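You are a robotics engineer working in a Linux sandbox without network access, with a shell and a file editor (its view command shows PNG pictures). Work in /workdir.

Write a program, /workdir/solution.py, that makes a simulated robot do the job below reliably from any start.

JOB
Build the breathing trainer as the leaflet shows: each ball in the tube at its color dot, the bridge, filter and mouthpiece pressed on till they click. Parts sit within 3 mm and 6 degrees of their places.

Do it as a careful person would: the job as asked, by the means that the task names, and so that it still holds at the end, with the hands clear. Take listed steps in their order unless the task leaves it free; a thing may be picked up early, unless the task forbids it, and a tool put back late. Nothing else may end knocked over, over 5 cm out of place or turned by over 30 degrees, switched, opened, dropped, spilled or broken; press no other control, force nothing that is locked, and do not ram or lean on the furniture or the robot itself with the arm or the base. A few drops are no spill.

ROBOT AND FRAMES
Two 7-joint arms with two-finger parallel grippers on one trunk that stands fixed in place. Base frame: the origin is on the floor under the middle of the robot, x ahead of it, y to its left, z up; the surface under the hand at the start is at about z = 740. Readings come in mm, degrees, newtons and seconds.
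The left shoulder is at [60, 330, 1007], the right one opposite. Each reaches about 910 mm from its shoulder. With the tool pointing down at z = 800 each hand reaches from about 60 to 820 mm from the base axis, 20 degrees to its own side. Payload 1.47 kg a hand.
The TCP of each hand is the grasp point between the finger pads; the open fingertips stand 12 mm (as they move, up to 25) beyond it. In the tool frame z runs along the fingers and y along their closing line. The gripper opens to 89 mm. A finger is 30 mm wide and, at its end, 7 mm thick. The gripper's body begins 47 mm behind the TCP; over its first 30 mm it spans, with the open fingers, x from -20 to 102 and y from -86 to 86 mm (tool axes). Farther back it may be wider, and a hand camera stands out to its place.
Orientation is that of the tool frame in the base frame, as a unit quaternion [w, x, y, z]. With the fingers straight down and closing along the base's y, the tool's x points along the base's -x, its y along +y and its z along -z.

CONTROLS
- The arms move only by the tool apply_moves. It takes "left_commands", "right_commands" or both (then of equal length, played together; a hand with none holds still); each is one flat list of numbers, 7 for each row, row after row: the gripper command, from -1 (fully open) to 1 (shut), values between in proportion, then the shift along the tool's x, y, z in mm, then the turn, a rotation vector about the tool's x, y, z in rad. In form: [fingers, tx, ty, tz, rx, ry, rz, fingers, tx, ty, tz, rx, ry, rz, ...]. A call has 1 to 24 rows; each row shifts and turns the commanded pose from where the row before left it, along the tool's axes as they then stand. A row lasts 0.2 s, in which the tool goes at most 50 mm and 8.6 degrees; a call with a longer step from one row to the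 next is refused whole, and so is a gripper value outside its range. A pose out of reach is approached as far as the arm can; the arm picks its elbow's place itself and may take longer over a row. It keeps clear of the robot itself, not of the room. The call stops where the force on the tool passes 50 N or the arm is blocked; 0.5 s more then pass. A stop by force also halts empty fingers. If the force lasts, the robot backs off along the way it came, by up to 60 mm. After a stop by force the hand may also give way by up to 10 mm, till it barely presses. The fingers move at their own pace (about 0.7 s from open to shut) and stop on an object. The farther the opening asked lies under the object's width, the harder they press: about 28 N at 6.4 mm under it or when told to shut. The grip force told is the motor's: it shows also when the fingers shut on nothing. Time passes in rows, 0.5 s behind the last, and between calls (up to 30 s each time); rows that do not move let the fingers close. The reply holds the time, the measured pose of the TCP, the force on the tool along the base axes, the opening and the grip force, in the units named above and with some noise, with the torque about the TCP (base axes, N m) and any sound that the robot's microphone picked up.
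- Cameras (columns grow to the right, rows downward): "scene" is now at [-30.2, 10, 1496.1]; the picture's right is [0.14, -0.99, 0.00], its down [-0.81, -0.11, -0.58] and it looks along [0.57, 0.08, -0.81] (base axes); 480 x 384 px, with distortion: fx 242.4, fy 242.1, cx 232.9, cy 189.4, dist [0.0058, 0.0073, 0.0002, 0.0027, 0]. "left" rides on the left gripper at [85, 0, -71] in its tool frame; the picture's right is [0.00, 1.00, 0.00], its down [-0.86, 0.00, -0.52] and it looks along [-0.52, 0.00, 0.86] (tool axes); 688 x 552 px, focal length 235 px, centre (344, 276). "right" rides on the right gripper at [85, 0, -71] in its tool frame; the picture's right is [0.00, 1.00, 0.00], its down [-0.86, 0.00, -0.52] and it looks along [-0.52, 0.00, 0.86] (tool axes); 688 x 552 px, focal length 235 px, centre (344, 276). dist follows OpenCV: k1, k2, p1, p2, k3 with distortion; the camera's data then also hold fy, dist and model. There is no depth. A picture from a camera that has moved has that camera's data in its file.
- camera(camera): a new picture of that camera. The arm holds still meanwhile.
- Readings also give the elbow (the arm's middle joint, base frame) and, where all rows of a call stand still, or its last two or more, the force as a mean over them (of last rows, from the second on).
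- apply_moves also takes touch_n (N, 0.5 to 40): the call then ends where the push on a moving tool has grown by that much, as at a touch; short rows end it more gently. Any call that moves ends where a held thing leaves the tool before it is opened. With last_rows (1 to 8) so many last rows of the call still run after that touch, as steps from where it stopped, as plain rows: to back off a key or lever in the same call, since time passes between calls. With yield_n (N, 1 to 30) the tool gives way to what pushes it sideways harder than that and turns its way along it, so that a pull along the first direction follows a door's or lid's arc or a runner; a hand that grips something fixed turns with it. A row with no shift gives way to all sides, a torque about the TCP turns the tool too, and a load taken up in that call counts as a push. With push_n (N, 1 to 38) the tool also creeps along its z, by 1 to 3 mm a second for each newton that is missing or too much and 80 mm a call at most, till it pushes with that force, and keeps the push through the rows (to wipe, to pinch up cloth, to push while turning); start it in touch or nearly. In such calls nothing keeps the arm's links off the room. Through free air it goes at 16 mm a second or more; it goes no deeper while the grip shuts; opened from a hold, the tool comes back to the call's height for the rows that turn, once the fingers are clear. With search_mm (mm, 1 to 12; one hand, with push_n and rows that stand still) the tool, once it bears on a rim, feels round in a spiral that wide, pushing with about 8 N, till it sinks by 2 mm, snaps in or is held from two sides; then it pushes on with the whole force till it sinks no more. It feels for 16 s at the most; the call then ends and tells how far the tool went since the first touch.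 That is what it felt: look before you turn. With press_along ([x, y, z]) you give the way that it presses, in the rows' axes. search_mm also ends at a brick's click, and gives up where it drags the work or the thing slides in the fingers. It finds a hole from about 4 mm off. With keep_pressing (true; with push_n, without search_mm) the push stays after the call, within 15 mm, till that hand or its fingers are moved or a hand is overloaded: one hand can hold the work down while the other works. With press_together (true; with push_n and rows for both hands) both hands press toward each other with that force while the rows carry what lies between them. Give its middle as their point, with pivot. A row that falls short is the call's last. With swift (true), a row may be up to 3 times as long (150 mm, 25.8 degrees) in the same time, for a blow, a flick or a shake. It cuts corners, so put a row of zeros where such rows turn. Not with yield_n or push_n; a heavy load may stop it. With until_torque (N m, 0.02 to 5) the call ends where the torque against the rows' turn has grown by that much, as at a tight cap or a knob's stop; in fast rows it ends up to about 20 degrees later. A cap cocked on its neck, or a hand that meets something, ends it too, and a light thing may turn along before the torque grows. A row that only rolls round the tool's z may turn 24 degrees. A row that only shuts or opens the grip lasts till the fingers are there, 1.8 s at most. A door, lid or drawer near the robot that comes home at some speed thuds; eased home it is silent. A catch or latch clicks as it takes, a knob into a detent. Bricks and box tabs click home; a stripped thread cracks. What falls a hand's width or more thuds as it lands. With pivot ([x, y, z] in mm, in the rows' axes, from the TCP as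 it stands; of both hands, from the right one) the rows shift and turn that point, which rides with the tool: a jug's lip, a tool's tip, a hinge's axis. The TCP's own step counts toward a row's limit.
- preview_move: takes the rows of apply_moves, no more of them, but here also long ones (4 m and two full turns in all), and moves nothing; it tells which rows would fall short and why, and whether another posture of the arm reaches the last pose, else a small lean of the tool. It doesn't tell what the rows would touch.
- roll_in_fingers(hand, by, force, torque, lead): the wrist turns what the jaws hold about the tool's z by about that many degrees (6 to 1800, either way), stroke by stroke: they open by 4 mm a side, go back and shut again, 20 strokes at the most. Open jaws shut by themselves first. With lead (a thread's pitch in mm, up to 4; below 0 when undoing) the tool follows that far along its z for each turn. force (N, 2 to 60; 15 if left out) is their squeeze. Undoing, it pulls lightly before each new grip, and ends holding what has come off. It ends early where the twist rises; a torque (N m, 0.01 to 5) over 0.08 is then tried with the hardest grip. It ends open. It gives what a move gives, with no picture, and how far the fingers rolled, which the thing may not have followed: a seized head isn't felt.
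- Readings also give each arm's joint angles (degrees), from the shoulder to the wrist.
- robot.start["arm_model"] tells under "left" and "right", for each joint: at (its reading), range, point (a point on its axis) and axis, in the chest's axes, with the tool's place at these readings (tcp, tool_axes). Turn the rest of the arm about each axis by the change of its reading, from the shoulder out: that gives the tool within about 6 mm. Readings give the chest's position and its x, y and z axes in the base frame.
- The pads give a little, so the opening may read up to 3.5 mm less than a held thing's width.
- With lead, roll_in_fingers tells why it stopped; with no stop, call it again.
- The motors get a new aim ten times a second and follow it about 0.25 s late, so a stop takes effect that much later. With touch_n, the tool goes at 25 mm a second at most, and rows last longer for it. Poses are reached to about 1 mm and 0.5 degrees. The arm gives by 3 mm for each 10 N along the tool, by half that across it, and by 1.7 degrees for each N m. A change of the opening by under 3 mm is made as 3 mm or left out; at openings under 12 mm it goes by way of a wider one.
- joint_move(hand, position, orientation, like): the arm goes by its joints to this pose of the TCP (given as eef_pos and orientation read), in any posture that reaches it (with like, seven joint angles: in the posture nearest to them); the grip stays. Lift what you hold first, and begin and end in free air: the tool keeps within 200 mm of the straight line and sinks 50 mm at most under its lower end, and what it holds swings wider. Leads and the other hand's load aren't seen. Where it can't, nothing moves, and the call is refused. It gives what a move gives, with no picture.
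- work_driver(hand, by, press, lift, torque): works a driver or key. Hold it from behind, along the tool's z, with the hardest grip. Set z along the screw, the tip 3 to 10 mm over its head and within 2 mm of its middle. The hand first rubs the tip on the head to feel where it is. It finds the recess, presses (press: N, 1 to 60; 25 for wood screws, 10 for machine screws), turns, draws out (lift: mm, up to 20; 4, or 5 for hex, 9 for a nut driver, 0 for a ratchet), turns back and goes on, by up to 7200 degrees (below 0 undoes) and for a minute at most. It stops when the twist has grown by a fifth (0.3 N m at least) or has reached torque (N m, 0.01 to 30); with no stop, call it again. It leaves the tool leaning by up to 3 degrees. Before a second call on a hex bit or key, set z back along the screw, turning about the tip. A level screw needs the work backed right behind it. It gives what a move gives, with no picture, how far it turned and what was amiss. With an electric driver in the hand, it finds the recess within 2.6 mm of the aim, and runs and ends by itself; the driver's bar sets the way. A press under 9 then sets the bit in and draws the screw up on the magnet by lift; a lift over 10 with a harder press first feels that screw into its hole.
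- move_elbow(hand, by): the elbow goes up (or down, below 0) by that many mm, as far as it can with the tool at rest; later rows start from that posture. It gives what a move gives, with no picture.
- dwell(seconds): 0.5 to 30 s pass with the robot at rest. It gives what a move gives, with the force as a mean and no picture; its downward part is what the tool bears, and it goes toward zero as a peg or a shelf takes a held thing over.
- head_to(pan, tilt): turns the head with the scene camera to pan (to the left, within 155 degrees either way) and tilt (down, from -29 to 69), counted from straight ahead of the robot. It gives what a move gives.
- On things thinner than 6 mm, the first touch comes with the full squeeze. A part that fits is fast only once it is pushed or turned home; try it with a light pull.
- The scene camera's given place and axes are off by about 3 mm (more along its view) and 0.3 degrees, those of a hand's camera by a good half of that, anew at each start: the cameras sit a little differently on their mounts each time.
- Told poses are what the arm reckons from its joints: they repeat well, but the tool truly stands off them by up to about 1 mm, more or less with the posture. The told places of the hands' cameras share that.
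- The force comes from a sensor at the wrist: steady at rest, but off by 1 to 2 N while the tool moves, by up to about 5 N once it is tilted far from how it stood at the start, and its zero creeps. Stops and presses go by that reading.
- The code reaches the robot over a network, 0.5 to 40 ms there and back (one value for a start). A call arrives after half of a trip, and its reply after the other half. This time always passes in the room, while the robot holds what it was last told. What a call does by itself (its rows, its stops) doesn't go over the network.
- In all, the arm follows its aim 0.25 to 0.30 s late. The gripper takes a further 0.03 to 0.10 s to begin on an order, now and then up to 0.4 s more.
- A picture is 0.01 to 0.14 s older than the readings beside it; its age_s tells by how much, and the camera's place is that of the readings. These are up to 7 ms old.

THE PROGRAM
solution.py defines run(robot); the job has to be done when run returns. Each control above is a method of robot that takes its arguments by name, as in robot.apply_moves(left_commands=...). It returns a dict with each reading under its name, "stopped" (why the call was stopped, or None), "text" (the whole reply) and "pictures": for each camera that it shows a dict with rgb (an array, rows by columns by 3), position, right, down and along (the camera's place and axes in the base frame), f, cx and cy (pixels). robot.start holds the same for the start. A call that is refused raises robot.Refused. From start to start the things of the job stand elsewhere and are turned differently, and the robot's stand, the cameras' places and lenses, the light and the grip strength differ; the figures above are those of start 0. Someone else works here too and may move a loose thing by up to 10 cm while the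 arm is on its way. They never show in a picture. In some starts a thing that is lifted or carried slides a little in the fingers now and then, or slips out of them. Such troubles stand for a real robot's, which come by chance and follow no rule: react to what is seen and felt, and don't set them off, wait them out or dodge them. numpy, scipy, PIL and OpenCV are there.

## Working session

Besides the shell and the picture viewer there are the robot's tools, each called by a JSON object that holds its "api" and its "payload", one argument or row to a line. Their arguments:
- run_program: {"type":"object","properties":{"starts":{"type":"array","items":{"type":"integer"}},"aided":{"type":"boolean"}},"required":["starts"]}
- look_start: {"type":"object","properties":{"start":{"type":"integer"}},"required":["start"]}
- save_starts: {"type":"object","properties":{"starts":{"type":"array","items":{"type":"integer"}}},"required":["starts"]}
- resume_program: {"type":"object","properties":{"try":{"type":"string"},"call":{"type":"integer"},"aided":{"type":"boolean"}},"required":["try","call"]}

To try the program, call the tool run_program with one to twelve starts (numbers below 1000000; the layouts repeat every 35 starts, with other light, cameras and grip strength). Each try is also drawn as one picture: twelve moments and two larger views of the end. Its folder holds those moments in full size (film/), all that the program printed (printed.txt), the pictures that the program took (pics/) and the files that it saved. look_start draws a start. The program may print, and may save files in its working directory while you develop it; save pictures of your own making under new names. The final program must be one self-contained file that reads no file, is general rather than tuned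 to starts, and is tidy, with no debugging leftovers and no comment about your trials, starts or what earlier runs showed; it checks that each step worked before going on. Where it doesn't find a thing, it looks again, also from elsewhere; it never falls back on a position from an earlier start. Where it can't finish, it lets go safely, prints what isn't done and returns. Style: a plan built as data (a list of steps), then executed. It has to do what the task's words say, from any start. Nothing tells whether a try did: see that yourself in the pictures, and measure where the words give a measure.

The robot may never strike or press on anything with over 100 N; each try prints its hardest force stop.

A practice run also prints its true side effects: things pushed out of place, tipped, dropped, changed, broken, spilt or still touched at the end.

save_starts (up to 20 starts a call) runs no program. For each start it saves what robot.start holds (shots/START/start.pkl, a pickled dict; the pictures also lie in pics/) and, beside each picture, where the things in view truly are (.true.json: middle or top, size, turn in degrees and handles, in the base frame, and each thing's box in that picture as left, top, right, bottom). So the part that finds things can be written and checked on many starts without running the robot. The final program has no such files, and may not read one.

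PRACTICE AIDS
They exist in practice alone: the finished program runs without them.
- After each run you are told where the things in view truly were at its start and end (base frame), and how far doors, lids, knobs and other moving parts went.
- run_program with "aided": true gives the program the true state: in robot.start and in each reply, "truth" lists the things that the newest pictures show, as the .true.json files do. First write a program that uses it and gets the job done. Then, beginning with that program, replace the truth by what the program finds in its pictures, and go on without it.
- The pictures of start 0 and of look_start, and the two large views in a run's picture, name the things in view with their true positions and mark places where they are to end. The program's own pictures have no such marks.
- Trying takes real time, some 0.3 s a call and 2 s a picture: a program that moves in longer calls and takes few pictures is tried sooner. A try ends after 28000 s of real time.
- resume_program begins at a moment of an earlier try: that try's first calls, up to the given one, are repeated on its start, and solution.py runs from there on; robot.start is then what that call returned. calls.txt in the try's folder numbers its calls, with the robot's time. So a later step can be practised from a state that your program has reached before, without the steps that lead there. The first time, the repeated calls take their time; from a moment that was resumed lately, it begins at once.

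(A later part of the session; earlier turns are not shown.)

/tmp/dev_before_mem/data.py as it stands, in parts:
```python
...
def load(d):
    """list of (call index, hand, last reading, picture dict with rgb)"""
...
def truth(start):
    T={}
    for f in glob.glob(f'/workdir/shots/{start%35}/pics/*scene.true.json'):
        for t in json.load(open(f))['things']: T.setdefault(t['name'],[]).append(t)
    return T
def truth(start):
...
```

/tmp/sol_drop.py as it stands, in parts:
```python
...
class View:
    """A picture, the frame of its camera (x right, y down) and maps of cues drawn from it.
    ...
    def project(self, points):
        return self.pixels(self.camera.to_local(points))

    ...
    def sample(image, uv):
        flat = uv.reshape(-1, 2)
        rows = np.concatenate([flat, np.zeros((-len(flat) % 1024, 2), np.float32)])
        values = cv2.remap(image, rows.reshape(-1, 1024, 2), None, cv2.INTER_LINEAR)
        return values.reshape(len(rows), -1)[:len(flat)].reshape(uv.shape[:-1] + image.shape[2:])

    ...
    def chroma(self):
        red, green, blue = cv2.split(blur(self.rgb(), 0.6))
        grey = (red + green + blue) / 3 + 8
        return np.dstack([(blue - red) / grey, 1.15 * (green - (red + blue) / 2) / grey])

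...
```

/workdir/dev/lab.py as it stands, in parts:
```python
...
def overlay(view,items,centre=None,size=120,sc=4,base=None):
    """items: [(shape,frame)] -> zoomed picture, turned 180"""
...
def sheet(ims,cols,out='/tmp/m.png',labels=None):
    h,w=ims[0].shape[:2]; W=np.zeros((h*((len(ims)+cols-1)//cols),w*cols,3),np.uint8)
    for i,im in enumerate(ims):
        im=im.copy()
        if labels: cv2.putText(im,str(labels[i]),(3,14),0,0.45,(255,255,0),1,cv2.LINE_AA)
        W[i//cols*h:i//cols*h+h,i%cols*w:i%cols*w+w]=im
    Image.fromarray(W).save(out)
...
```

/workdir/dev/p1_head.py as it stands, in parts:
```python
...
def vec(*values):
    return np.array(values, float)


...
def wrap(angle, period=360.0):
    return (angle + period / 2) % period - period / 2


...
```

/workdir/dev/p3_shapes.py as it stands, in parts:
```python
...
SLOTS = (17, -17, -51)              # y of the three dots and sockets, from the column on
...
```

```bash
cd /workdir && sed -n 340,680p dev/p7_job.py
```

```text
            shift = np.linalg.norm(match.frame.to_world(thing.middle) - frame.to_world(thing.middle))
            dbg('hover', thing.name, match.frame.to_world(thing.middle), match.frame.yaw, match.frame.lean, 'shift', shift, 'score', match.score)
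            if not thing.shown_by(match):
                raise Setback(f'the {thing.name} is not where it was')
            self.scene.forget(frame)
            frame = match.frame
            grasp = self.choose_grasp(thing, frame, onward, [arm])
            if shift < 8 and abs(grasp.pose.yaw - arm.aim.yaw) < 20:
                break
        arm.set_fingers(grasp.opening)
        self.travel(grasp.pose.at_height(arm.aim.point[2]))
        self.tried.append(grasp.pose)
        self.descend(grasp.pose, slack=3)
        if not self.shut_on(grasp):
            arm.move(arm.aim.shifted(3 * UP))      # the fingertips may have caught the ring that a ball sits in
            if not self.shut_on(grasp):
                raise Setback(f'the fingers missed the {thing.name}')
        self.scene.forget(frame)
        off = grasp.pose.frame.to_local(arm.tool.origin) * (1, 0, 1)
        self.load = Load(thing, Frame(grasp.held.origin - off, grasp.held.axes), grasp.contact, arm.width)
        arm.move(arm.aim.shifted(18 * UP), shift=9)

    def check_grip(self):
        if self.arm.width < 8:
            raise Setback(f'the {self.load.thing.name} has slipped out')

    def gauge_load(self, view):
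        """Measure how the part sits in the fingers now, nearly as before or slid; tell whether it shows."""
        self.check_grip()
        load, tool = self.load, self.arm.asked
        if load.thing.shape.spherical:
            return True
        body = load.held.to_world(load.thing.body)
        view.hide(tool.to_world(body[abs(body[:, 1]) < load.width / 2 - 1]), clear=1)
        near, slid = (fit(load.thing.shape.drawing(), [view], tool.times(load.held),
                          (across, 0.3, down, 0.4, swing, 6 * (load.thing is MOUTHPIECE)),
                          turn(tool.yaw), load.held.to_local(load.contact))
                      for across, down, swing in ((1.5, 0.3, 1.2), (0.6, 5, 3.6)))
        match = slid if slid.score > max(1.15 * near.score + 0.02, 0.25) else near
        dbg('in hand', load.thing.name, 'foot off', (match.frame.origin - tool.times(load.held).origin) @ turn(tool.yaw), 'turn', Rotation.from_matrix(match.frame.axes @ tool.times(load.held).axes.T).as_rotvec(degrees=True) @ turn(tool.yaw), 'score', near.score, slid.score, 'w', self.arm.width, 'SLID' * (match is slid))
        if match.score < 0.12:
            return False
        self.load = load._replace(held=tool.inverse().times(match.frame))
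        view.hide(match.frame.to_world(load.thing.body))
        return True

    def ease(self):
        """Take the load off the tool by asking it to be where it is."""
        self.arm.rest()
        self.arm.play([self.arm.aim._replace(point=self.arm.tool.origin)] * 2, 5)
        dbg('eased', self.arm.reading('force'))

    def let_go(self, gap):
        """Open the fingers a little and rise clear."""
        self.arm.set_fingers(min(self.arm.width + 2 * gap, FULL_OPENING))
        self.load = None
        self.arm.move(self.arm.aim.shifted(30 * UP), shift=10)

    def choose_spot(self, upright):
        """A free spot for the middle of the held part, and the tool's pose there."""
        arm, thing, held, terrain = self.arm, self.load.thing, self.load.held, self.terrain()
        spots = lattice(self.scene.board.origin, np.subtract(BOARD_HALF, 35), 20, BOARD_Z).reshape(-1, 3)
        options = []
        for spot, yaw in product(spots[terrain.depths(spots, 30) < 1], range(0, 360, 30)):
            middle = spot + thing.rests[not upright].height * UP
            pose = arm.posed(*carrying(held, thing.middle, middle, yaw, upright))
            wrist = np.linalg.norm(pose.frame.to_world((0, 0, -250)) - arm.shoulder)
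            cost = arm.strain(pose) + abs(wrist - 430) / 50 + np.linalg.norm(pose.point - arm.aim.point) / 150
            in_the_way = abs(self.scene.base.to_local(spot)[1] - 10) < 130
            crowded = sum(terrain.depths(spot, margin) > 1 for margin in (45, 60, 90))
            options.append((cost + 2 * crowded + 12 * in_the_way, middle, pose))
        points = np.vstack([hand_points(self.load.width + 28), held.to_world(thing.body[::9])])
        options = [(cost + terrain.risk(arm.bulk(pose.shifted(3 * UP), points)), middle, pose)
                   for cost, middle, pose in sorted(options, key=lambda option: option[0])[:400]]
        for cost, middle, pose in sorted(options, key=lambda option: option[0])[:120:3]:
            then = grasps(arm, thing, pose.frame.times(held), terrain)[:1] if not upright else []
            if cost < 100 and (upright or then and then[0].cost < 25 and arm.reaches(then[0].pose)):
                if arm.reaches(*self.route(arm, pose, arm.width), pose):
                    dbg('spot', upright, middle, pose.yaw, pose.tilt, cost)
                    return middle, pose
        raise Setback(f'no room to put the {thing.name} down')

    def put_down(self):
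        """Put the held part on a free spot of the board, upright if the grasp allows; give its frame."""
        arm, thing = self.arm, self.load.thing
        upright = not thing.waists or can_stand(self.load.held, self.load.width)
        middle, pose = self.choose_spot(upright)
        self.travel(pose.shifted(20 * UP))
        if upright and thing.waists and self.gauge_load(self.look()):
            pose = carrying(self.load.held, thing.middle, middle, pose.yaw)
            arm.move(pose.at_height(arm.aim.point[2]))
        self.scene.ground.cover(middle)
        self.descend(pose.shifted(8 * UP))
        arm.feel(pose.shifted(-10 * UP), 3, shift=2)
        dbg('down', arm.tool.origin - pose.point, arm.reading('force'))
        self.check_grip()
        self.ease()
        frame = pose.frame.times(self.load.held)
        frame = Frame(middle - thing.middle, turn(frame.yaw)) if upright else frame
        self.scene.loose.append((thing, frame))
        self.let_go(14)
        return frame

    # ---- bringing a part home

    def placing(self, step, yaw, height):
        """The tool pose that holds the part over its seat with its origin at this height."""
        base, held = self.scene.base, self.load.held
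        foot = base.to_world((*step.seat[:2], height))
        pose = self.arm.posed(*carrying(held, (0, 0, 0), foot, base.yaw + yaw))
        askew = wrap(pose.frame.times(held).yaw - base.yaw, 180) if step.thing.square else 0
        return carrying(held, (0, 0, 0), foot, pose.yaw - askew)

    def choose_stance(self, step):
        terrain, costs = self.terrain(), []
        for yaw, offset in step.stances:
            lookout = self.placing(step, yaw, step.entry).shifted(self.scene.base.axes @ offset)
            points = np.vstack([lookout.frame.to_world(self.moving_points(self.arm.width)),
                                self.placing(step, yaw, step.seat[2]).frame.to_world(hand_points(self.arm.width))])
            costs.append(self.arm.strain(lookout) + 1.5 * len(costs) + terrain.risk(points))
        dbg('stance', costs)
        return step.stances[np.argmin(costs)]

    def line_up(self, step):
        """Carry the part to just over its seat, measuring both on the way; give the tool's yaw."""
        arm, scene = self.arm, self.scene
        yaw, (*aside, above) = self.choose_stance(step)
        height = max(step.entry + above, COLUMN_Z + 14)
        for _ in range(4):
            before, held = scene.seat(step), self.load.held
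            lookout = self.placing(step, yaw, height).shifted(scene.base.axes @ (*aside, 0))
            if np.linalg.norm((lookout.point - arm.aim.point)[:2]) > 8:
                self.travel(lookout)
            self.descend(lookout)
            view = self.look()
            if not self.gauge_load(view):
                raise Setback(f'the {step.thing.name} does not show in the fingers')
            scene.find_seat(step, view)
            if max(np.linalg.norm(scene.seat(step).origin - before.origin),
                   np.linalg.norm(self.load.held.origin - held.origin)) < 7:
                if height == step.entry + above:
                    arm.move(self.placing(step, yaw, height), shift=12)
                    return yaw
                height = step.entry + above
        raise Setback('things keep shifting')

    def push(self, zero, lowest, most):
        """Push down harder and harder, giving way sideways, till something clicks,
        the TCP is that low or the force that high."""
        arm = self.arm
        force = arm.reading('force') - zero
        while 'snap' not in arm.sounds and force[2] < most and arm.tool.origin[2] > lowest:
            goal = arm.aim.shifted(vec(*(force / self.STIFFNESS)[:2], -1.5 if force[2] > most - 10 else -2.5))
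            if arm.play([goal] * 3, 5):
                break
            force = arm.reading('force') - zero
            dbg('push', arm.tool.origin[2] - lowest, force, arm.sounds)

    def thread(self, step, yaw, force):
        """Lower the part past the rim of what takes it, feeling round the aim if need be.
        Give the tool's pose with the part seated, and the force's reading in free air."""
        arm = self.arm
        over, seated = (self.placing(step, yaw, height) for height in (step.entry + 3, step.seat[2]))
        inside = seated.point[2] + step.entry - step.seat[2] - step.sinks
        self.descend(over)
        zero, arm.sounds = arm.rest(), ''
        nudges = [vec(0, 0, 0)] + [turn(angle) @ (radius, 0, 0) for radius, count in ((1.5, 6), (3, 8))
                                   for angle in np.arange(count) * 360 / count + yaw]
        for nudge in nudges:
            if nudge.any():
                arm.play([arm.aim.at_height(over.point[2]), over.shifted(nudge)], 5)
            arm.feel(seated.shifted(nudge - 3 * UP), 3.5, shift=2)
            dbg('thread', nudge, 'short', arm.tool.origin[2] - seated.point[2], 'off', (arm.tool.origin - seated.point)[:2], 'F', arm.reading('force') - zero, arm.sounds)
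            self.push(zero, inside, force)
            self.check_grip()
            if arm.tool.origin[2] <= inside:
                return seated, zero
            if arm.tool.origin[2] > over.point[2] - 0.5:      # higher than the rim: it has tipped in the fingers
                break
        raise Setback(f'the {step.thing.name} does not go in')

    def set_in(self, step, yaw):
        self.thread(step, yaw, 4)
        self.ease()
        self.let_go(6)

    def drop_in(self, step, yaw):
        self.descend(self.placing(step, yaw, step.entry))
        self.arm.rest()
        self.check_grip()
        self.let_go(5)

    def press_on(self, step, yaw):
        """Press the part on while holding it; if it slides in the fingers, with their tips."""
        arm = self.arm
        seated, zero = self.thread(step, yaw, 9)
        self.push(zero, seated.point[2] - 5, self.HARDEST_PRESS)
        self.ease()
        top = arm.tool.times(self.load.held).to_world(step.thing.length * UP)
        self.let_go(3.5 if step.thing is MOUTHPIECE else 5)
        if 'snap' not in arm.sounds:
            top[2] = self.scene.seat(step).origin[2] + step.thing.length
            touch = seated._replace(point=top - seated.frame.axes @ (0, 0, fingertip_reach(0)))
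            arm.move(arm.aim.at_height(max(arm.aim.point[2], touch.point[2] + 20)))
            arm.set_fingers(0)
            self.descend(touch.shifted(14 * UP))
            zero = arm.rest()
            arm.feel(touch.shifted(-4 * UP), 4, shift=2)
            self.push(zero, touch.point[2] - 5, self.HARDEST_PRESS)
            self.ease()
            arm.move(arm.aim.shifted(30 * UP), shift=10)
        if 'snap' not in arm.sounds:
            raise Setback(f'the {step.thing.name} did not click')

    def confirm(self, step):
        """See that the part sits where it belongs; give its frame."""
        for view in self.views_of_base():
            frame = self.scene.seated(step, view)
            if frame:
                return frame
        self.scene.done.remove(step)
        raise Setback(f'the {step.thing.name} is not in its place')

    def straighten(self, frame, askew):
        """Take hold of the seated mouthpiece where it stands askew, and twist it into line with the base."""
        arm, grip = self.arm, self.TWISTING_GRIP
        point = frame.to_world((grip.height + fingertip_reach(grip.width) - grip.bite) * UP)
        pose = arm.posed(point, self.scene.base.yaw + askew)
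        arm.set_fingers(grip.width + 14)
        self.travel(pose.shifted(HOVER * UP))
        self.descend(pose)
        arm.set_fingers(0)
        dbg('twist', arm.width, arm.reading('force'), arm.reading('moment'))
        arm.move(pose._replace(yaw=pose.yaw - askew))
        dbg('twisted', arm.width, arm.reading('force'), arm.reading('moment'), arm.tool.yaw - pose.yaw)
        self.ease()
        self.let_go(6)

    def stand_up(self, thing, frame):
        """Get a part upright, by way of a better place if need be; give its frame."""
        for _ in range(3):
            if thing.lies(frame):
                self.pick(thing, frame, self.scene.board.origin)
                frame = self.put_down()
                self.park()     # this also undoes a flip of the wrist
        if thing.lies(frame):
            raise Setback(f'the {thing.name} will not stand')
        return frame

    def steady_parts(self):
        """Stand up what lies on its side, before it rolls away."""
        for thing, frame in list(self.scene.loose):
            self.stand_up(thing, frame)

    def bring_home(self, step):
        """Fetch the step's part and put it in place. One that is nowhere about may have
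        fallen into its place, which will do unless it has to click."""
        thing, scene = step.thing, self.scene
        parts = [frame for other, frame in scene.loose if other is thing]
        if parts:
            frame = min(parts, key=lambda frame: 5 * frame.lean + np.linalg.norm(frame.origin - scene.base.origin))
            self.pick(thing, self.stand_up(thing, frame), scene.base.to_world((*step.seat[:2], 150)))
            getattr(self, step.action)(step, self.line_up(step))
        elif step.action == 'press_on':
            raise Setback(f'the {thing.name} is not to be seen')
        scene.done.append(step)

    def carry_out(self, step):
        if step not in self.scene.done:
            self.bring_home(step)
        for _ in range(3):
            frame = self.confirm(step)
            askew = wrap(frame.yaw - self.scene.base.yaw, 180)
            if step.thing is not MOUTHPIECE or abs(askew) < 3.5:
                return
            self.straighten(frame, askew)
        raise Setback(f'the {step.thing.name} stays askew')

    # ---- going through the plan

    def recover(self):
        """Get the hand empty and clear after a setback."""
        arm = self.arm
        if not self.load and not arm.opening:
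            arm.set_fingers(arm.width + 10)
        arm.play([arm.aim.shifted(25 * UP)], 10)
        for _ in range(2):
            if self.load and arm.width < 8:
                self.load = None
            if self.load:
                with suppress(Setback):
                    self.put_down()
        if self.load:
            arm.feel(arm.aim.at_height(TABLE_Z), 4)
            self.let_go(8)

    def persist(self, name, action, tries=6):
        """Try something, looking over the table anew after each setback; tell whether it worked."""
        for _ in range(tries):
            try:
                if self.unsure and self.scene:
                    self.survey()
                action()
                return True
            except (Setback, self.robot.Refused) as setback:
                print(f'{name}: {setback}')
                dbg('SETBACK', setback)
                self.unsure = True
            with suppress(Setback, self.robot.Refused):
                self.recover()
        return False

    def prepare(self):
        self.scene = None
        self.scene = self.overview()
        self.survey()
        self.scene.plan = make_plan(self.scene.dot_colours())

    def run(self):
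        if not self.persist('finding the kit', self.prepare):
            print('not done: all of it')
            return
        self.persist('standing parts up', self.steady_parts, 3)
        steps = list(self.scene.plan)
        while steps and self.persist(steps[0].name, partial(self.carry_out, steps[0])):
            del steps[0]
        with suppress(Setback, self.robot.Refused):
            self.park()
        for step in steps:
            print('not done:', step.name)


def run(robot):
    Job(robot).run()
```

```bash
cd /workdir && cat dev/p4_ground.py dev/p5_arm.py; cat dev/t_col.py dev/t_col5.py; cat dev/rec.py dev/ends.py dev/lab.py
```

```text
# ------------------------------------------------------------------ the table

def lattice(centre, half, step, z):
    xs, ys = (np.arange(c - h, c + h, step) for c, h in zip(centre, half))
    return np.stack(np.meshgrid(xs, ys, [z], indexing='ij'), -1)[:, :, 0].astype(float)


class Ground:
    """The table round the board as a grid of cells: its height, and where it was seen bare."""

    CELL = 2.0
    MIDDLE, HALF = (88, -75, 0), (290, 650)     # of the table's top, from the middle of the board

    def __init__(self, board, leaflet):
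        self.floor = lattice(board.origin + self.MIDDLE, self.HALF, self.CELL, TABLE_Z)
        self.on_board = (abs(board.to_local(self.floor)[..., :2]) <= BOARD_HALF).all(-1)
        self.floor[self.on_board, 2] = BOARD_Z
        self.fixed = self.floor[..., 2].astype(np.float32)
        if leaflet:
            depth, across = np.moveaxis(leaflet.to_local(self.floor)[..., :2], -1, 0)
            under = (depth > -2) & (depth < 200) & (abs(across) < LEAFLET_HALF + 4)
            rise = (depth + 5) / math.tan(math.radians(LEAFLET_LEAN))
            self.fixed[under] = TABLE_Z + rise[under].clip(0, LEAFLET_HEIGHT)
        self.bare = np.zeros(self.fixed.shape, bool)

    def cells(self, points):
        index = np.rint((points[..., :2] - self.floor[0, 0, :2]) / self.CELL).astype(int)
        return tuple(np.moveaxis(index.clip(0, np.subtract(self.fixed.shape, 1)), -1, 0))

    def disc(self, radius):
        size = 2 * round(radius / self.CELL) + 1
        return cv2.getStructuringElement(cv2.MORPH_ELLIPSE, (size, size))

    def grown(self, cells, radius):
        return cv2.dilate(cells.astype(np.uint8), self.disc(radius)) > 0

    def learn(self, view, bodies=()):
        """Note where a view shows bare floor; from close by, the faces of the bodies would pass for it."""
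        plain = view.clear * (1 - view.busy())
        for body in bodies:
            cv2.fillConvexPoly(plain, view.hull(body[::7]), 0)
        self.bare |= view.sample(plain, view.project(self.floor + 5 * UP)) > 0.7

    def cover(self, spot):
        self.bare &= np.linalg.norm(self.floor[..., :2] - spot[:2], axis=-1) > 12

    def spots(self, gap):
        """The places on the floor, this far apart, where something may be."""
        taken, step = self.grown(~self.bare, 4) & (self.fixed <= BOARD_Z), round(gap / self.CELL)
        return self.floor[::step, ::step][taken[::step, ::step]]


class Terrain:
    """How high the known things stand on the ground, and how high unknown ones may."""

    PEG_HEIGHT, CUP_HEIGHT = 13, 36

    def __init__(self, ground, bodies, tallest_unseen, spared=None):
        self.ground, self.spreads = ground, {}
        known = ground.fixed.copy()
        for body in bodies:
            np.maximum.at(known, ground.cells(body), body[:, 2])
        unknown = ~ground.bare
        if spared is not None:
            own = np.zeros_like(unknown)
            own[ground.cells(spared)] = True
            unknown &= ~ground.grown(own, 5)
        unknown = cv2.morphologyEx(unknown.astype(np.uint8), cv2.MORPH_OPEN, ground.disc(4))
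        clutter = np.where(ground.on_board, self.PEG_HEIGHT, self.CUP_HEIGHT).clip(tallest_unseen, None)
        guess = ground.floor[..., 2] + unknown * clutter
        self.heights = {True: known, False: np.maximum(known, guess).astype(np.float32)}

    def depths(self, points, margin, known=False):
        """How deep each point is under the top of whatever stands within the margin of it."""
        if (margin, known) not in self.spreads:
            self.spreads[margin, known] = cv2.dilate(self.heights[known], self.ground.disc(margin))
        return self.spreads[margin, known][self.ground.cells(points)] - points[..., 2]

    def risk(self, points):
        """0 for points well clear of everything, over 100 for points in a known thing."""
        near = sum(weight * (self.depths(points, margin, True).max() > -1)
                   for margin, weight in ((0, 100), (2, 12), (4, 6), (8, 3), (14, 1)))
        return near + sum(weight * math.sqrt((self.depths(points, margin) > -1).sum())
                          for margin, weight in ((0, 1.5), (4, 0.5)))


# ------------------------------------------------------------------ an arm

@lru_cache
def hand_points(opening):
    in_sight, rest = hand_blocks(round(opening))
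    return np.vstack(in_sight + rest)


class Arm:
    """Moves one hand through poses, and keeps track of the pose last asked of it."""

    HOME_JOINTS = [-6, -38, 0, 135, 0, 83, -126]
    ROW_SHIFT, ROW_TURN, ROWS = 40, 8, 24
    WRIST_BEHIND, WRIST_ASIDE = 247, 76
    WRIST = block((-200, 40, 100, -60, 60), (-245, 20, 122, -85, 85), 18)

    def __init__(self, robot, name):
        self.robot, self.name, self.reply = robot, name, robot.start
        self.side = 1 if name == 'left' else -1
        self.shoulder = vec(60, 330 * self.side, 1007)
        self.home = Pose(vec(350, 360 * self.side, 1050), 60 * self.side, 0)
        self.aim, self.asked = self.home, self.home.frame
        self.opening = FULL_OPENING
        self.lens = None        # where the camera truly sits on the tool
        self.sounds = ''

    def call(self, control, **arguments):
        self.reply = control(**arguments)
        self.sounds += ' '.join(line for line in self.reply['text'].splitlines() if line.startswith('heard'))

    def reading(self, name):
        return np.array(self.reply[f'{self.name}_{name}'])

    @property
    def width(self):
        return float(self.reading('width'))

    @property
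    def tool(self):
        axes = Rotation.from_quat(self.reading('orientation'), scalar_first=True).as_matrix()
        return Frame(self.reading('eef_pos'), axes)

    def posed(self, point, yaw, tilt=0):
        """A pose with its yaw counted so that the wrist needn't turn through its stop."""
        outward = bearing(point - self.shoulder)
        return Pose(point, outward + self.side * (self.side * (yaw - outward) % 360), tilt)

    def stretch(self, pose):
        """How far from the shoulder the wrist has to be."""
        x, y, z = pose.frame.to_local(self.shoulder)
        return math.hypot(z + self.WRIST_BEHIND, math.hypot(x, y) - self.WRIST_ASIDE)

    def bulk(self, pose, points):
        """Where these points of the tool are in this pose, and the wrist's housing, which juts toward the shoulder."""
        wrist = self.WRIST @ turn(180 + pose.yaw - bearing(self.shoulder - pose.point)).T
        return pose.frame.to_world(np.vstack([points, wrist]))

    def ceiling(self, pose, wish):
        """The wished height, or the nearest one below it at which this pose is in easy reach."""
        heights = np.arange(wish, pose.point[2], -10)
        return next((z for z in heights if self.stretch(pose.at_height(z)) < 615), pose.point[2])

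    def strain(self, pose):
        """A cost for poses near the end of the arm's reach or the wrist's stop, or far from the usual yaw."""
        turned, stretch = self.side * (pose.yaw - bearing(pose.point - self.shoulder)), self.stretch(pose)
        return abs(turned - 90) / 90 + max(0, stretch - 580) / 8 + 100 * (not 22 < turned < 335 or stretch > 640)

    def rows(self, path, shift, swing):
        rows, pose, frame = [], self.aim, self.asked
        for goal in path:
            count = max(1, math.ceil(np.linalg.norm(goal.point - pose.point) / shift),
                        math.ceil(math.hypot(goal.yaw - pose.yaw, goal.tilt - pose.tilt) / swing))
            for i in range(1, count + 1):
                waypoint = pose.toward(goal, i / count)
                step, frame = frame.inverse().times(waypoint.frame), waypoint.frame
                rows.append((waypoint, [1 - 2 * self.opening / FULL_OPENING, *step.origin,
                                        *Rotation.from_matrix(step.axes).as_rotvec()]))
            pose = goal
        return rows

    def commands(self, rows):
        return {self.name + '_commands': [float(value) for _, row in rows for value in row]}

    def reaches(self, *path):
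        rows = self.rows(path, 1000, 50)
        if len(rows) > self.ROWS:
            return False
        try:
            return 'every row is in reach' in self.robot.preview_move(**self.commands(rows))['text']
        except self.robot.Refused:
            return False

    def take_as_asked(self, tool):
        """Count the moves to come from where the tool truly is."""
        yaw = self.aim.yaw + wrap(tool.yaw - self.aim.yaw)
        self.aim, self.asked = Pose(tool.origin, yaw, tilt_for(tool.axes[2])), tool

    def play(self, path, shift, **options):
        """Go through the poses; tell why the arm stopped, if it did."""
        rows = self.rows(path, shift, self.ROW_TURN)
        for i in range(0, len(rows), self.ROWS):
            part = rows[i:i + self.ROWS]
            self.call(self.robot.apply_moves, **self.commands(part), **options)
            self.aim, self.asked = part[-1][0], part[-1][0].frame
            if self.reply['stopped']:
                self.aim = min((pose for pose, _ in part), key=lambda pose: (
                    np.linalg.norm(pose.point - self.tool.origin) + abs(wrap(pose.yaw - self.tool.yaw))))
                self.take_as_asked(self.tool)
                return self.reply['stopped']
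        return None

    def move(self, *path, shift=ROW_SHIFT):
        stopped = self.play(path, shift)
        if stopped:
            raise Setback(f'the {self.name} arm {stopped}')
        if np.linalg.norm(self.tool.origin - self.aim.point) > 6:
            self.take_as_asked(self.tool)
            raise Setback(f'the {self.name} arm fell short')

    def feel(self, goal, force, shift=5):
        """Move until the tool touches something; tell whether it did."""
        stopped = self.play([goal], shift, touch_n=force) or ''
        if 'blocked' in stopped:
            raise Setback(f'the {self.name} arm {stopped}')
        return bool(stopped)

    def set_fingers(self, opening):
        self.opening = opening
        self.play([self.aim], self.ROW_SHIFT)

    def rest(self):
        """Stand still; give the force on the tool."""
        self.call(self.robot.dwell, seconds=0.5)
        return self.reading('force')

    def go_home(self):
        frame = self.home.frame
        self.call(self.robot.joint_move, hand=self.name, position=frame.origin.tolist(), like=self.HOME_JOINTS,
                  orientation=Rotation.from_matrix(frame.axes).as_quat(scalar_first=True).tolist())
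        self.aim, self.asked = self.home, frame

    def snapshot(self):
        """A picture taken at rest, and the tool's frame in it."""
        self.rest()
        picture = self.robot.camera(camera=self.name)['pictures'][self.name]
        axes = np.array([picture['right'], picture['down'], picture['along']]).T @ CAMERA_MOUNT.axes.T
        self.take_as_asked(Frame(self.reading('eef_pos'), Rotation.from_matrix(axes).as_matrix()))
        return picture, self.asked

    def gauge_camera(self, snapshots):
        """Find where the camera sits from where the open fingers show in its pictures."""
        axes = dict(zip(('right', 'down', 'along'), CAMERA_MOUNT.axes.T))
        views = [View({**picture, **axes}, CAMERA_MOUNT.origin) for picture, _ in snapshots]
        match = fit(FINGERS, views, Frame(np.zeros(3), np.eye(3)), (2, 2, 2, 0, 0, 0))
        self.lens = CAMERA_MOUNT.origin - match.frame.origin

    def view(self, snapshot):
        picture, tool = snapshot
        view = View(picture, tool.to_world(self.lens))
        for part in hand_blocks(round(self.width))[0]:
            view.hide(tool.to_world(part))
        return view

    def look(self):
        return self.view(self.snapshot())
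from lab import *
import re
TOP=Shape(ring('edge',.5,13.9,COLUMN_Z-0.2,'far',at=COLUMN,count=24),ring('edge',.5,11.6,COLUMN_Z,at=COLUMN,count=24))
S=[]
for d in sorted(glob.glob('/workdir/runs/0[23]*')):
    if not os.path.exists(d+'/rec.pkl') or int(d.split('/')[-1][:3])<20: continue
    L=open(d+'/dbg.txt').read().splitlines()
    if not any('in hand bridge' in l for l in L): continue
    try: R=Run(os.path.basename(d))
    except Exception: continue
    last='';aim=None
    for i,l in enumerate(L):
        if 'in hand' in l:
            last=l.split()[3]; c=int(l[1:l.index(']')]); hand=vec(*map(float,re.search(r'off \[(.*?)\]',l)[1].split())); sw=float(re.search(r'turn \[(.*?)\]',l)[1].split()[1])
        if '] travel' in l: arm=l.split()[2]
        if last!='bridge': continue
        m=re.search(r'^\[(\d+)\] thread \[(.*?)\] short (\S+) off \[(.*?)\]',l)
        if m:
            if aim is None: aim=np.array(R.log[int(m[1])][2][arm+'_eef_pos'][:2])-list(map(float,m[4].split())); n=0
            n+=1
        if aim is not None and 'SETBACK' in l: aim=None
        if aim is not None and 'eased' in l:
            r=R.log[int(l[1:l.index(']')])][2]; off=np.array(r[arm+'_eef_pos'][:2])-aim; aim=None
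            F=[f for f in R.fits if f[0]==c]; base=Frame(*[f for f in F if f[1]=='base'][0][5])
            S.append((os.path.basename(d),arm,n,off,hand,sw,tuple(base),R.P[c],R.off[arm],[(f[4],f[5],f[6]) for f in F[:2]]))
pickle.dump(S,open('/tmp/col.pkl','wb')); print(len(S))
from lab import *
S=pickle.load(open('/tmp/col.pkl','rb'))
def mk(far=(66.1,20.8),near=(68,11.5),wb=0.25,side=(15.9,18.3),wn=.2,wf=.25,ws=.2):
    G=[]
    for s in (1,-1):
        def across(cue,w,y,z,face): return stroke(cue,w,(-11,s*y,z),(11,s*y,z),8,(0,face*s,0))
        G+=[across('edge',wf,*far,-1),across('edge',wn,*near,1),across('blue',wb,near[0]-1.4,near[1],1),
            across('blue',-wb,near[0]+1.2,near[1],1),stroke('edge',ws,(s*side[0],-60,side[1]),(s*side[0],60,side[1]),16)]
    return Shape(*G)
V=[]
for s in S:
    v=mkview(*s[7],s[8]); g=Frame(*s[9][0][0]); body=v.tool.to_local(g.to_world(BRIDGE.body)); v.hide(v.tool.to_world(body[abs(body[:,1])<15]),clear=1); V.append(v)
def test(sh,show=False):
    X=[]
    for s,v in zip(S,V):
        g=Frame(*s[9][0][0]); T=turn(v.tool.yaw); (_,n,ns),(_,sl,ss)=s[9]; old=Frame(*(sl if ss>max(1.15*ns+.02,.25) else n))
        near,slid=(fit(sh,[v],g,(a,.3,d,.4,w,0),T,(0,0,15)) for a,d,w in ((1.5,.3,1.2),(.6,5,3.6)))
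        isl=slid.score>max(1.15*near.score+.02,.25); m=slid if isl else near
        need=s[3]@T[:2,0]; o=(m.frame.origin-g.origin)@T
        X.append((need,need-(old.origin-m.frame.origin)@T[:,0],o[0],o[1],o[2],(Rotation.from_matrix(m.frame.axes@g.axes.T).as_rotvec(degrees=True)@T)[1],near.score,slid.score,isl,(slid.frame.origin-g.origin)[2]))
        if show: print(s[0][-3:],s[1][0],np.array(X[-1]))
    X=np.array(X); print('mean',X.mean(0),'\nsd  ',X.std(0),flush=True); return X
if __name__=='__main__': test(mk(),True)


# ---- dev only: record calls
import pickle as _pk, traceback as _tb, time as _tm
class _Rec:
    def __init__(s,robot):
        s._r=robot; s.start=robot.start; s.Refused=robot.Refused; s.log=[('start',{},s._strip(robot.start))]
    def _strip(s,r):
        o=dict(r); o['pictures']={k:{a:b for a,b in v.items() if a!='rgb'} for k,v in r.get('pictures',{}).items()}
        return o
    def __getattr__(s,n):
        f=getattr(s._r,n)
        def call(**k):
            try: r=f(**k)
            except s.Refused as e:
                s.log.append((n,k,('refused',str(e)))); raise
            s.log.append((n,k,s._strip(r))); return r
        return call
_LOG=open('dbg.txt','w')
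_REC=[None]
def dbg(*a):
    _LOG.write(f'[{len(_REC[0].log)-1 if _REC[0] else 0}] '+' '.join(str(np.round(x,2)) if isinstance(x,(np.ndarray,float,np.floating)) else str(x) for x in a)+'\n'); _LOG.flush()
np.set_printoptions(suppress=True,linewidth=200)
_FITS=[]
_fit=fit
def fit(shape,views,guess,*a,**k):
    m=_fit(shape,views,guess,*a,**k)
    if True:
        name=[t.name for t in (BOARD,LEAFLET,BASE,TUBE,BRIDGE,FILTER,MOUTHPIECE,*BALLS.values()) if any(r.shape is shape for r in t.rests)]
        _FITS.append((len(_REC[0].log)-1,name[0] if name else '',len(views),tuple(views[-1].camera),tuple(guess),tuple(m.frame),m.score))
    return m
_run=run
def run(robot):
    r=_Rec(robot); _REC[0]=r; t=_tm.time()
    try: _run(r)
    except Exception:
        dbg(_tb.format_exc()); raise
    finally:
        dbg('wall',_tm.time()-t,'cpu',_tm.process_time())
        _pk.dump(r.log,open('rec.pkl','wb')); _pk.dump(_FITS,open('fits.pkl','wb'))
# ends.py RUN : for each start, the view that confirmed the last ball, cropped round the base
from lab import *
import re
ims=[];labs=[]
for d in sorted(glob.glob(f'/workdir/runs/{sys.argv[1]}_*')):
    R=Run(os.path.basename(d)); L=open(d+'/dbg.txt').read().splitlines()
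    base=None;c=None
    for l in L:
        m=re.match(r'\[(\d+)\] base \[(.*?)\]',l)
        if m: base=vec(*map(float,m[2].split()))
        m=re.match(r'\[(\d+)\] seated (\w+) ball',l)
        if m: c=int(m[1]);b=base
    v=R.view(c); uv=v.project(b+(5,-10,30))
    ims.append(overlay(v,[],centre=uv,size=160,sc=2)); labs.append(os.path.basename(d)[9:])
sheet(ims,4,labels=labs)
# offline bench: loads the solution parts into one namespace
import sys,glob,os
sys.path.insert(0,'/workdir/dev')
from data import *
def dbg(*a): pass
for _f in sorted(glob.glob('/workdir/dev/p[0-9]_*.py')): exec(compile(open(_f).read(),_f,'exec'))
np.set_printoptions(suppress=True,linewidth=200,precision=2)
CAM_AXES=np.array([[0,1,0],[-0.856,0,-0.517],[-0.517,0,0.856]]).T
def overlay(view,items,centre=None,size=120,sc=4,base=None):
    """items: [(shape,frame)] -> zoomed picture, turned 180"""
    if centre is None:
        uv=items[0][0].placed(view,items[0][1].origin[None],items[0][1].axes[None])[0][0]; centre=(uv.min(0)+uv.max(0))/2
    c=np.round(centre).astype(int); o=c-size//2
    src=view.rgb() if base is None else base
    src=src*(0.6+0.4*view.clear[...,None])
    im=cv2.warpAffine(np.clip(src,0,255).astype(np.uint8),np.array([[sc,0,-o[0]*sc],[0,sc,-o[1]*sc]],float),(int(size*sc),int(size*sc)),flags=cv2.INTER_CUBIC)
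    for sh,fr in items:
        uv,run,shown=[a[0] for a in sh.placed(view,fr.origin[None],fr.axes[None])]
        for p,s,cue,w in zip(uv,shown,sh.cues,sh.weight):
            if s>0.5: cv2.circle(im,tuple(np.round((p-o)*sc*16).astype(int).tolist()),20,(255,0,255) if cue in('edge','line') else (0,255,0) if w>0 else (255,80,0),-1,cv2.LINE_AA,4)
    return np.ascontiguousarray(im[::-1,::-1])
def sheet(ims,cols,out='/tmp/m.png',labels=None):
    h,w=ims[0].shape[:2]; W=np.zeros((h*((len(ims)+cols-1)//cols),w*cols,3),np.uint8)
    for i,im in enumerate(ims):
        im=im.copy()
        if labels: cv2.putText(im,str(labels[i]),(3,14),0,0.45,(255,255,0),1,cv2.LINE_AA)
        W[i//cols*h:i//cols*h+h,i%cols*w:i%cols*w+w]=im
    Image.fromarray(W).save(out)
I0=Frame(np.zeros(3),np.eye(3))
def toolview(p):
    q=dict(p); q['right'],q['down'],q['along']=CAMERA_MOUNT.axes.T
    return View(q,CAMERA_MOUNT.origin)
def gauge(pics): return -fit(FINGERS,[toolview(p) for p in pics],I0,[2,2,2,0,0,0]).frame.origin
def mkview(h,r,p,off):
    cam=np.array([p['right'],p['down'],p['along']]).T
    tool=Frame(np.array(r[h+'_eef_pos']),cam@CAMERA_MOUNT.axes.T)
    v=View(p,tool.to_world(CAMERA_MOUNT.origin+off)); v.tool=tool; v.hand=h; v.width=r[h+'_width']
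    for b in hand_blocks(round(r[h+'_width']))[0]: v.hide(tool.to_world(b))
    return v
import pickle
def views5(s,h):
    b,L=pickle.load(open(f'/workdir/runs/005_start{s}/log.pkl','rb')); L=[x for x in L if x[0]==h]
    off=gauge([p for _,_,p in L[:4]]); return Frame(vec(b[0],b[1],749),np.eye(3)),[mkview(*x,off) for x in L]
def views8(s):
    log,P=load(f'/workdir/runs/008_start{s}'); out={}
    for h in ('left','right'):
        L=[x[1:] for x in P if x[1]==h]; off=gauge([p for _,_,p in L[:2]]); out[h]=[mkview(*x,off) for x in L]; out[h+'off']=off
    out['scene']=View(P[0][3],P[0][3]['position']); return out
S8=(36,38,40,44,46,59,62,64,66,68)
THINGS={t.name:t for t in (BOARD,LEAFLET,BASE,TUBE,BRIDGE,FILTER,MOUTHPIECE,*BALLS.values())}
class Run:
    def __init__(s,key):
        s.dir=glob.glob(f'/workdir/runs/{key}*')[0]; s.log,P=load(s.dir); s.P={c:(h,r,p) for c,h,r,p in P}; s.off={}
        for l in open(s.dir+'/dbg.txt'):
            w=l.replace('[',' ').replace(']',' ').split()
            if len(w)>2 and w[1]=='lens': s.off[w[2]]=vec(*map(float,w[3:6]))
        f=s.dir+'/fits.pkl'; s.fits=pickle.load(open(f,'rb')) if os.path.exists(f) else []
    def view(s,c):
        h,r,p=s.P[c]; return mkview(h,r,p,s.off[h])
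    def tool(s,c):
        h,r,p=s.P[c]; return s.view(c).tool
```

```bash
cd /workdir && ls runs/032_start350 runs/032_start350/film && ls runs/032_start350/pics | head -80 && cat runs/032_start350/printed.txt && tail -5 runs/032_start350/calls.txt | cut -c1-200 && cat runs/032_start350/pics/$(ls runs/032_start350/pics | grep json | tail -1) && cat dev/data.py
```

```text
runs/032_start350:
calls.txt
film
film.png
pics
printed.txt
solution.py

runs/032_start350/film:
00_0s.png
01_22s.png
02_66s.png
03_89s.png
04_113s.png
05_145s.png
06_172s.png
07_218s.png
08_276s.png
09_342s.png
10_403s.png
11_478s.png
000_left.json
000_left.png
000_right.json
000_right.png
000_scene.json
000_scene.png
003_scene.json
003_scene.png
009_left.json
009_left.png
013_left.json
013_left.png
022_right.json
022_right.png
026_right.json
026_right.png
033_right.json
033_right.png
036_right.json
036_right.png
049_right.json
049_right.png
066_left.json
066_left.png
078_left.json
078_left.png
083_left.json
083_left.png
097_left.json
097_left.png
102_left.json
102_left.png
114_left.json
114_left.png
119_left.json
119_left.png
138_left.json
138_left.png
143_left.json
143_left.png
154_left.json
154_left.png
159_left.json
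159_left.png
172_left.json
172_left.png
180_right.json
180_right.png
191_right.json
191_right.png
200_right.json
200_right.png
208_left.json
208_left.png
219_left.json
219_left.png
229_left.json
229_left.png
236_right.json
236_right.png
247_right.json
247_right.png
257_right.json
257_right.png
264_left.json
264_left.png
275_left.json
275_left.png
296_left.json
296_left.png
305_right.json
305_right.png
317_right.json
317_right.png
321_right.json
321_right.png
351_right.json
351_right.png
356_right.json
356_right.png
352 471.6 s apply_moves
353 472.6 s dwell
354 472.6 s camera
355 477.0 s apply_moves
356 478.3 s joint_move
{"position": [483.9, 160.6, 999.5], "right": [0.9999, 0.0108, -0.004], "down": [0.0113, -0.8557, 0.5172], "along": [0.0021, -0.5172, -0.8559], "f": 235.0, "cx": 344.0, "cy": 276.0, "age_s": 0.036}import pickle,glob,json,os,numpy as np
from PIL import Image
def load(d):
    """list of (call index, hand, last reading, picture dict with rgb)"""
    log=pickle.load(open(d+'/rec.pkl','rb'))
    files=sorted((f for f in glob.glob(d+'/pics/*.png') if not os.path.basename(f).startswith('000_')),key=lambda f:int(os.path.basename(f).split('_')[0]))
    out=[];last=log[0][2];k=0
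    for i,(n,kw,r) in enumerate(log):
        if i==0 or isinstance(r,tuple): continue
        if n=='camera':
            h=kw['camera']; p=dict(r['pictures'][h])
            assert files[k].endswith(h+'.png'),(files[k],h)
            p['rgb']=np.array(Image.open(files[k]).convert('RGB')); p['file']=files[k]; k+=1
            out.append((i,h,last,p))
        elif 'left_eef_pos' in r: last=r
    return log,out
def truth(start):
    T={}
    for f in glob.glob(f'/workdir/shots/{start%35}/pics/*scene.true.json'):
        for t in json.load(open(f))['things']: T.setdefault(t['name'],[]).append(t)
    return T
def truth(start):
    seen={}
    for f in glob.glob(f'/workdir/shots/{start%35}/pics/*.true.json'):
        for t in json.load(open(f))['things']: seen[t['name'],tuple(t['centre'])]=t
    for d in glob.glob(f'/workdir/runs/008_start*'):
        if int(d.split('start')[1])%35==start%35:
            for n,k,r in pickle.load(open(d+'/rec.pkl','rb')):
                if isinstance(r,dict):
                    for t in r.get('truth',[]):
                        if not any(a==t['name'] and np.linalg.norm(np.subtract(c,t['centre']))<8 for a,c in seen): seen[t['name'],tuple(t['centre'])]=t
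    T={}
    for (n,c),t in seen.items(): T.setdefault(n,[]).append(t)
    return T
```

```bash
cd /workdir && cat > dev/ends2.py <<'E'
# ends2.py RUN : (any build) the picture taken after the third ball was dropped, cropped round the base
from lab import *
import json
ims=[];labs=[]
for d in sorted(glob.glob(f'/workdir/runs/{sys.argv[1]}_*')):
    s=int(d.split('start')[1]); b=vec(*truth(s)[[k for k in truth(s) if 'base' in k][0]][0]['centre'][:2],749)
    best=None
    for f in sorted(glob.glob(d+'/pics/*t.png')):
        p=json.load(open(f[:-3]+'json')); p['rgb']=np.array(Image.open(f).convert('RGB'))
        v=View(p,p['position']); loc=v.camera.origin-b
        # camera in front of the base and looking at it
        if -190<loc[0]<-40 and abs(loc[1])<90 and p['along'][0]>0.4:
            uv=v.project(b+np.array([(20,y,26.5) for y in SLOTS]))
            ch=v.sample(v.chroma(),uv); t=np.linalg.norm(ch,axis=1)
            hue=np.degrees(np.arctan2(ch[:,1],ch[:,0])); n=(abs(wrap(hue+16))>60).sum()
            if best is None or n>=best[0]: best=(n,v,f)
    n,v,f=best
    ims.append(overlay(v,[],centre=v.project(b+(5,-10,30)),size=160,sc=2)); labs.append(f'{s} {os.path.basename(f)[:3]}')
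sheet(ims,4,labels=labs)
E
dev/py dev/ends2.py 032
```

```text
(no output)
```

View /tmp/m.png

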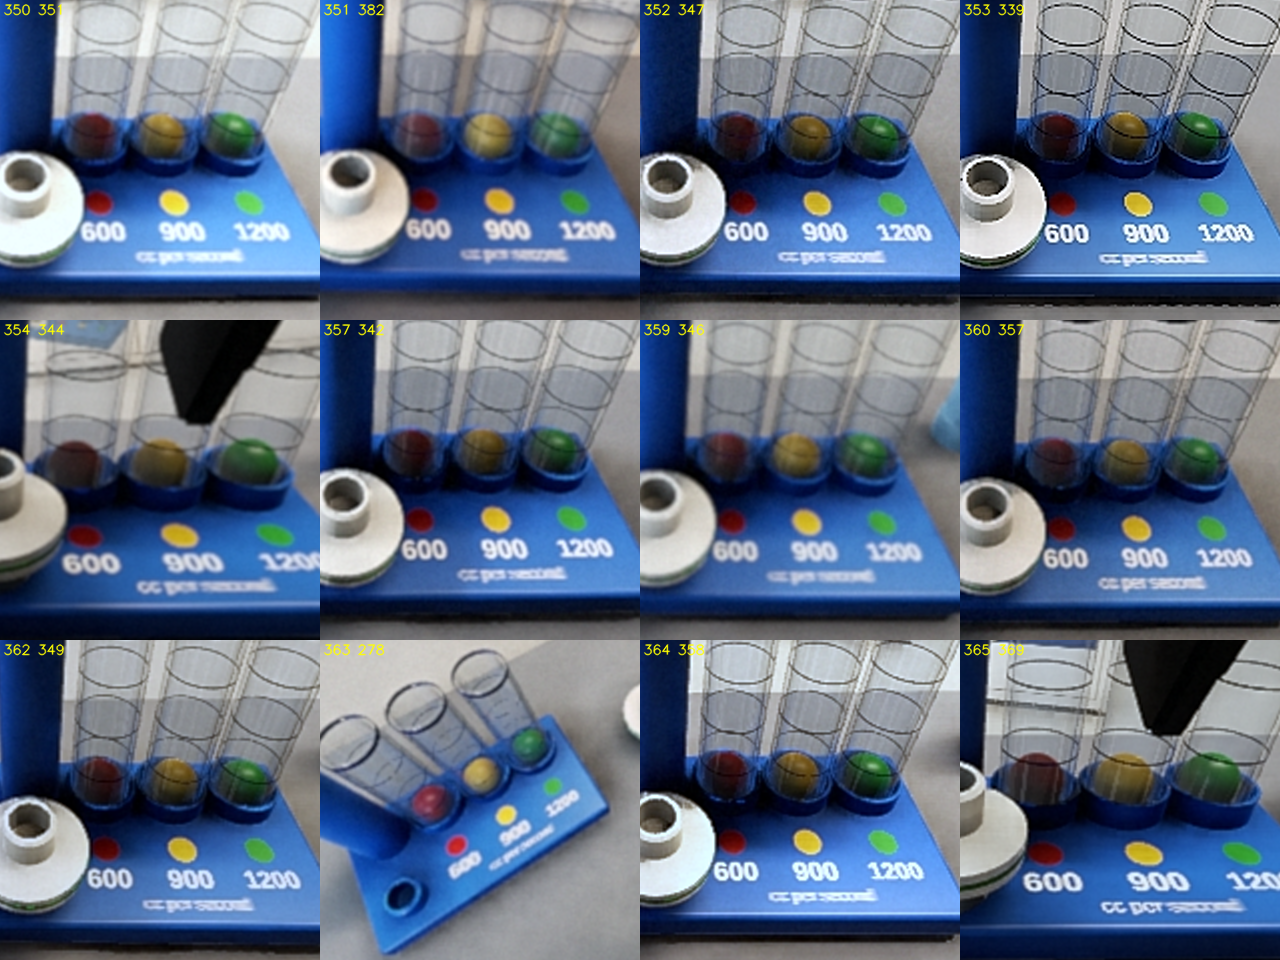

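```bash
cd /workdir; ls -la /tmp/col.pkl; time dev/py dev/t_col5.py
```

```text
-rw-r--r-- 1 agent agent 57148368 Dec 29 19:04 /tmp/col.pkl
219 r [ 1.34 -2.43 -1.06  0.04  0.33  0.02  0.74  0.74  0.    0.46]
220 l [ 0.52  0.13 -0.58 -0.07  0.1  -0.04  0.61  0.61  0.    0.17]
221 l [ 2.98 -0.28 -2.75 -0.09  0.02 -1.06  0.6   0.45  0.   -0.17]
222 l [ 0.65  0.15  0.1   0.02  0.43 -0.1   0.62  0.65  0.    1.34]
223 l [-0.05 -0.37  0.16 -0.06 -0.13 -0.35  0.66  0.67  0.   -0.61]
224 r [-0.87 -1.37  0.13 -0.    0.21 -0.39  0.69  0.69  0.    0.56]
225 l [-0.32 -0.54 -0.21 -0.06  0.12 -0.27  0.59  0.59  0.    0.3 ]
241 r [ 1.55 -1.68 -2.69  0.12 -0.53  0.06  0.74  0.57  0.   -1.6 ]
226 r [ 0.04 -0.67  0.24  0.03  0.29 -0.64  0.68  0.68  0.    0.85]
227 l [-0.06 -0.73  0.5  -0.01  0.02 -0.4   0.55  0.55  0.    0.09]
228 l [ 0.87  0.43 -0.4  -0.09 -0.1  -0.76  0.61  0.61  0.   -0.28]
230 l [ 2.87 -0.74 -1.47 -0.01  0.07 -0.13  0.58  0.55  0.   -3.13]
231 r [-0.19 -0.61 -2.06 -0.16  0.01 -0.53  0.73  0.72  0.   -0.02]
232 l [ 1.62 -1.94 -0.81 -0.05  0.25 -0.91  0.51  0.52  0.    0.63]
233 l [ 2.49 -0.73 -2.55  0.14 -0.1  -0.61  0.6   0.48  0.   -0.55]
235 r [-0.02 -0.78 -0.66  0.04 -0.15 -0.33  0.73  0.73  0.   -0.25]
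236 l [ 0.52  0.19 -0.5  -0.04  0.11 -0.79  0.53  0.53  0.   -0.68]
238 l [ 2.84 -0.21 -2.36 -0.24  0.08 -1.25  0.6   0.45  0.   -0.07]
240 l [-0.25 -0.67 -0.7  -0.04  0.09  0.22  0.61  0.62  0.    0.31]
242 r [-0.26 -0.74  0.47 -0.07  0.33 -0.53  0.73  0.73  0.    0.87]
243 l [ 1.87 -1.34 -0.2  -0.1  -0.09 -0.3   0.62  0.62  0.   -0.49]
244 r [-0.24 -0.49  0.2  -0.03  0.3  -0.85  0.73  0.73  0.    0.71]
264 l [ 1.2   0.54  0.57  0.11  0.19 -0.8   0.6   0.6   0.    0.52]
301 r [ 0.15 -0.24 -2.15 -0.09  0.16 -0.83  0.68  0.64  0.   -6.13]
303 l [ 2.78 -0.85 -1.16 -0.15  0.03 -1.16  0.58  0.57  0.   -0.37]
305 r [ 0.   -0.4   0.11 -0.08  0.29 -0.36  0.71  0.71  0.    0.79]
245 l [ 1.2  -2.15 -2.55  0.14  0.24 -0.97  0.58  0.49  0.    0.88]
246 r [-0.1  -3.75 -1.99  0.09  0.33 -0.82  0.69  0.55  0.    0.12]
247 l [ 2.02 -1.39 -0.84  0.02 -0.05 -1.21  0.6   0.59  0.   -0.21]
248 l [ 2.57 -0.87 -0.05  0.06  0.17 -0.97  0.6   0.61  0.    0.8 ]
249 l [ 0.96  0.33 -0.77 -0.2  -0.24 -0.43  0.56  0.57  0.   -0.59]
250 r [-0.36 -0.83  0.29 -0.    0.05 -0.46  0.73  0.73  0.    0.15]
251 l [ 0.17 -0.24  0.42  0.01  0.23 -0.71  0.56  0.58  0.    1.03]
252 r [-0.39 -0.82 -0.96 -0.02 -0.07 -0.02  0.71  0.71  0.   -0.19]
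253 l [ 0.01 -0.41 -0.32  0.1   0.06 -0.29  0.62  0.62  0.    0.16]
274 l [ 2.96 -0.57 -2.54 -0.11  0.18 -1.25  0.63  0.51  0.   -0.25]
339 r [ 0.87 -1.22 -2.07 -0.11  0.3  -1.1   0.69  0.66  0.   -6.12]
342 l [ 2.04 -1.07 -2.22 -0.09 -0.   -1.02  0.63  0.52  0.    0.26]
346 r [-0.06 -0.55  0.16 -0.09  0.21 -0.2   0.75  0.75  0.    0.43]
320 r [ 0.4   0.04 -0.61  0.17  0.28 -1.79  0.66  0.71  0.    1.6 ]
323 l [ 0.07 -0.54 -0.93 -0.11  0.1   0.08  0.6   0.6   0.    0.15]
326 r [ 0.64  0.37  0.26 -0.02 -0.17 -0.12  0.67  0.67  0.   -0.27]
332 l [ 0.99 -2.1  -2.56  0.04 -0.1  -0.05  0.59  0.56  0.   -6.02]
336 r [ 2.38 -1.53 -1.84 -0.11  0.33 -0.84  0.68  0.65  0.   -2.78]
344 l [ 1.92 -1.45 -3.07 -0.1   0.01 -0.43  0.67  0.51  0.   -0.13]
349 r [-0.12 -0.57 -1.47  0.05  0.35 -0.02  0.69  0.69  0.    0.71]
356 l [ 3.72 -0.56 -0.49 -0.09  0.19 -0.21  0.61  0.61  0.    0.59]
374 l [ 0.03 -0.35  0.89 -0.16  0.06 -0.87  0.67  0.67  0.    0.16]
377 l [ 0.19 -0.24 -1.   -0.02  0.01 -0.05  0.55  0.55  0.   -0.4 ]
363 l [ 0.44 -1.68 -2.07  0.5  -0.24  1.73  0.58  0.65  0.   -4.74]
mean [ 0.89 -0.77 -0.92 -0.02  0.09 -0.5   0.64  0.62  0.   -0.43] 
sd   [1.15 0.8  1.09 0.12 0.19 0.54 0.06 0.08 0.   1.78]
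real	0m7.178s
user	0m6.564s
sys	0m0.599s
```

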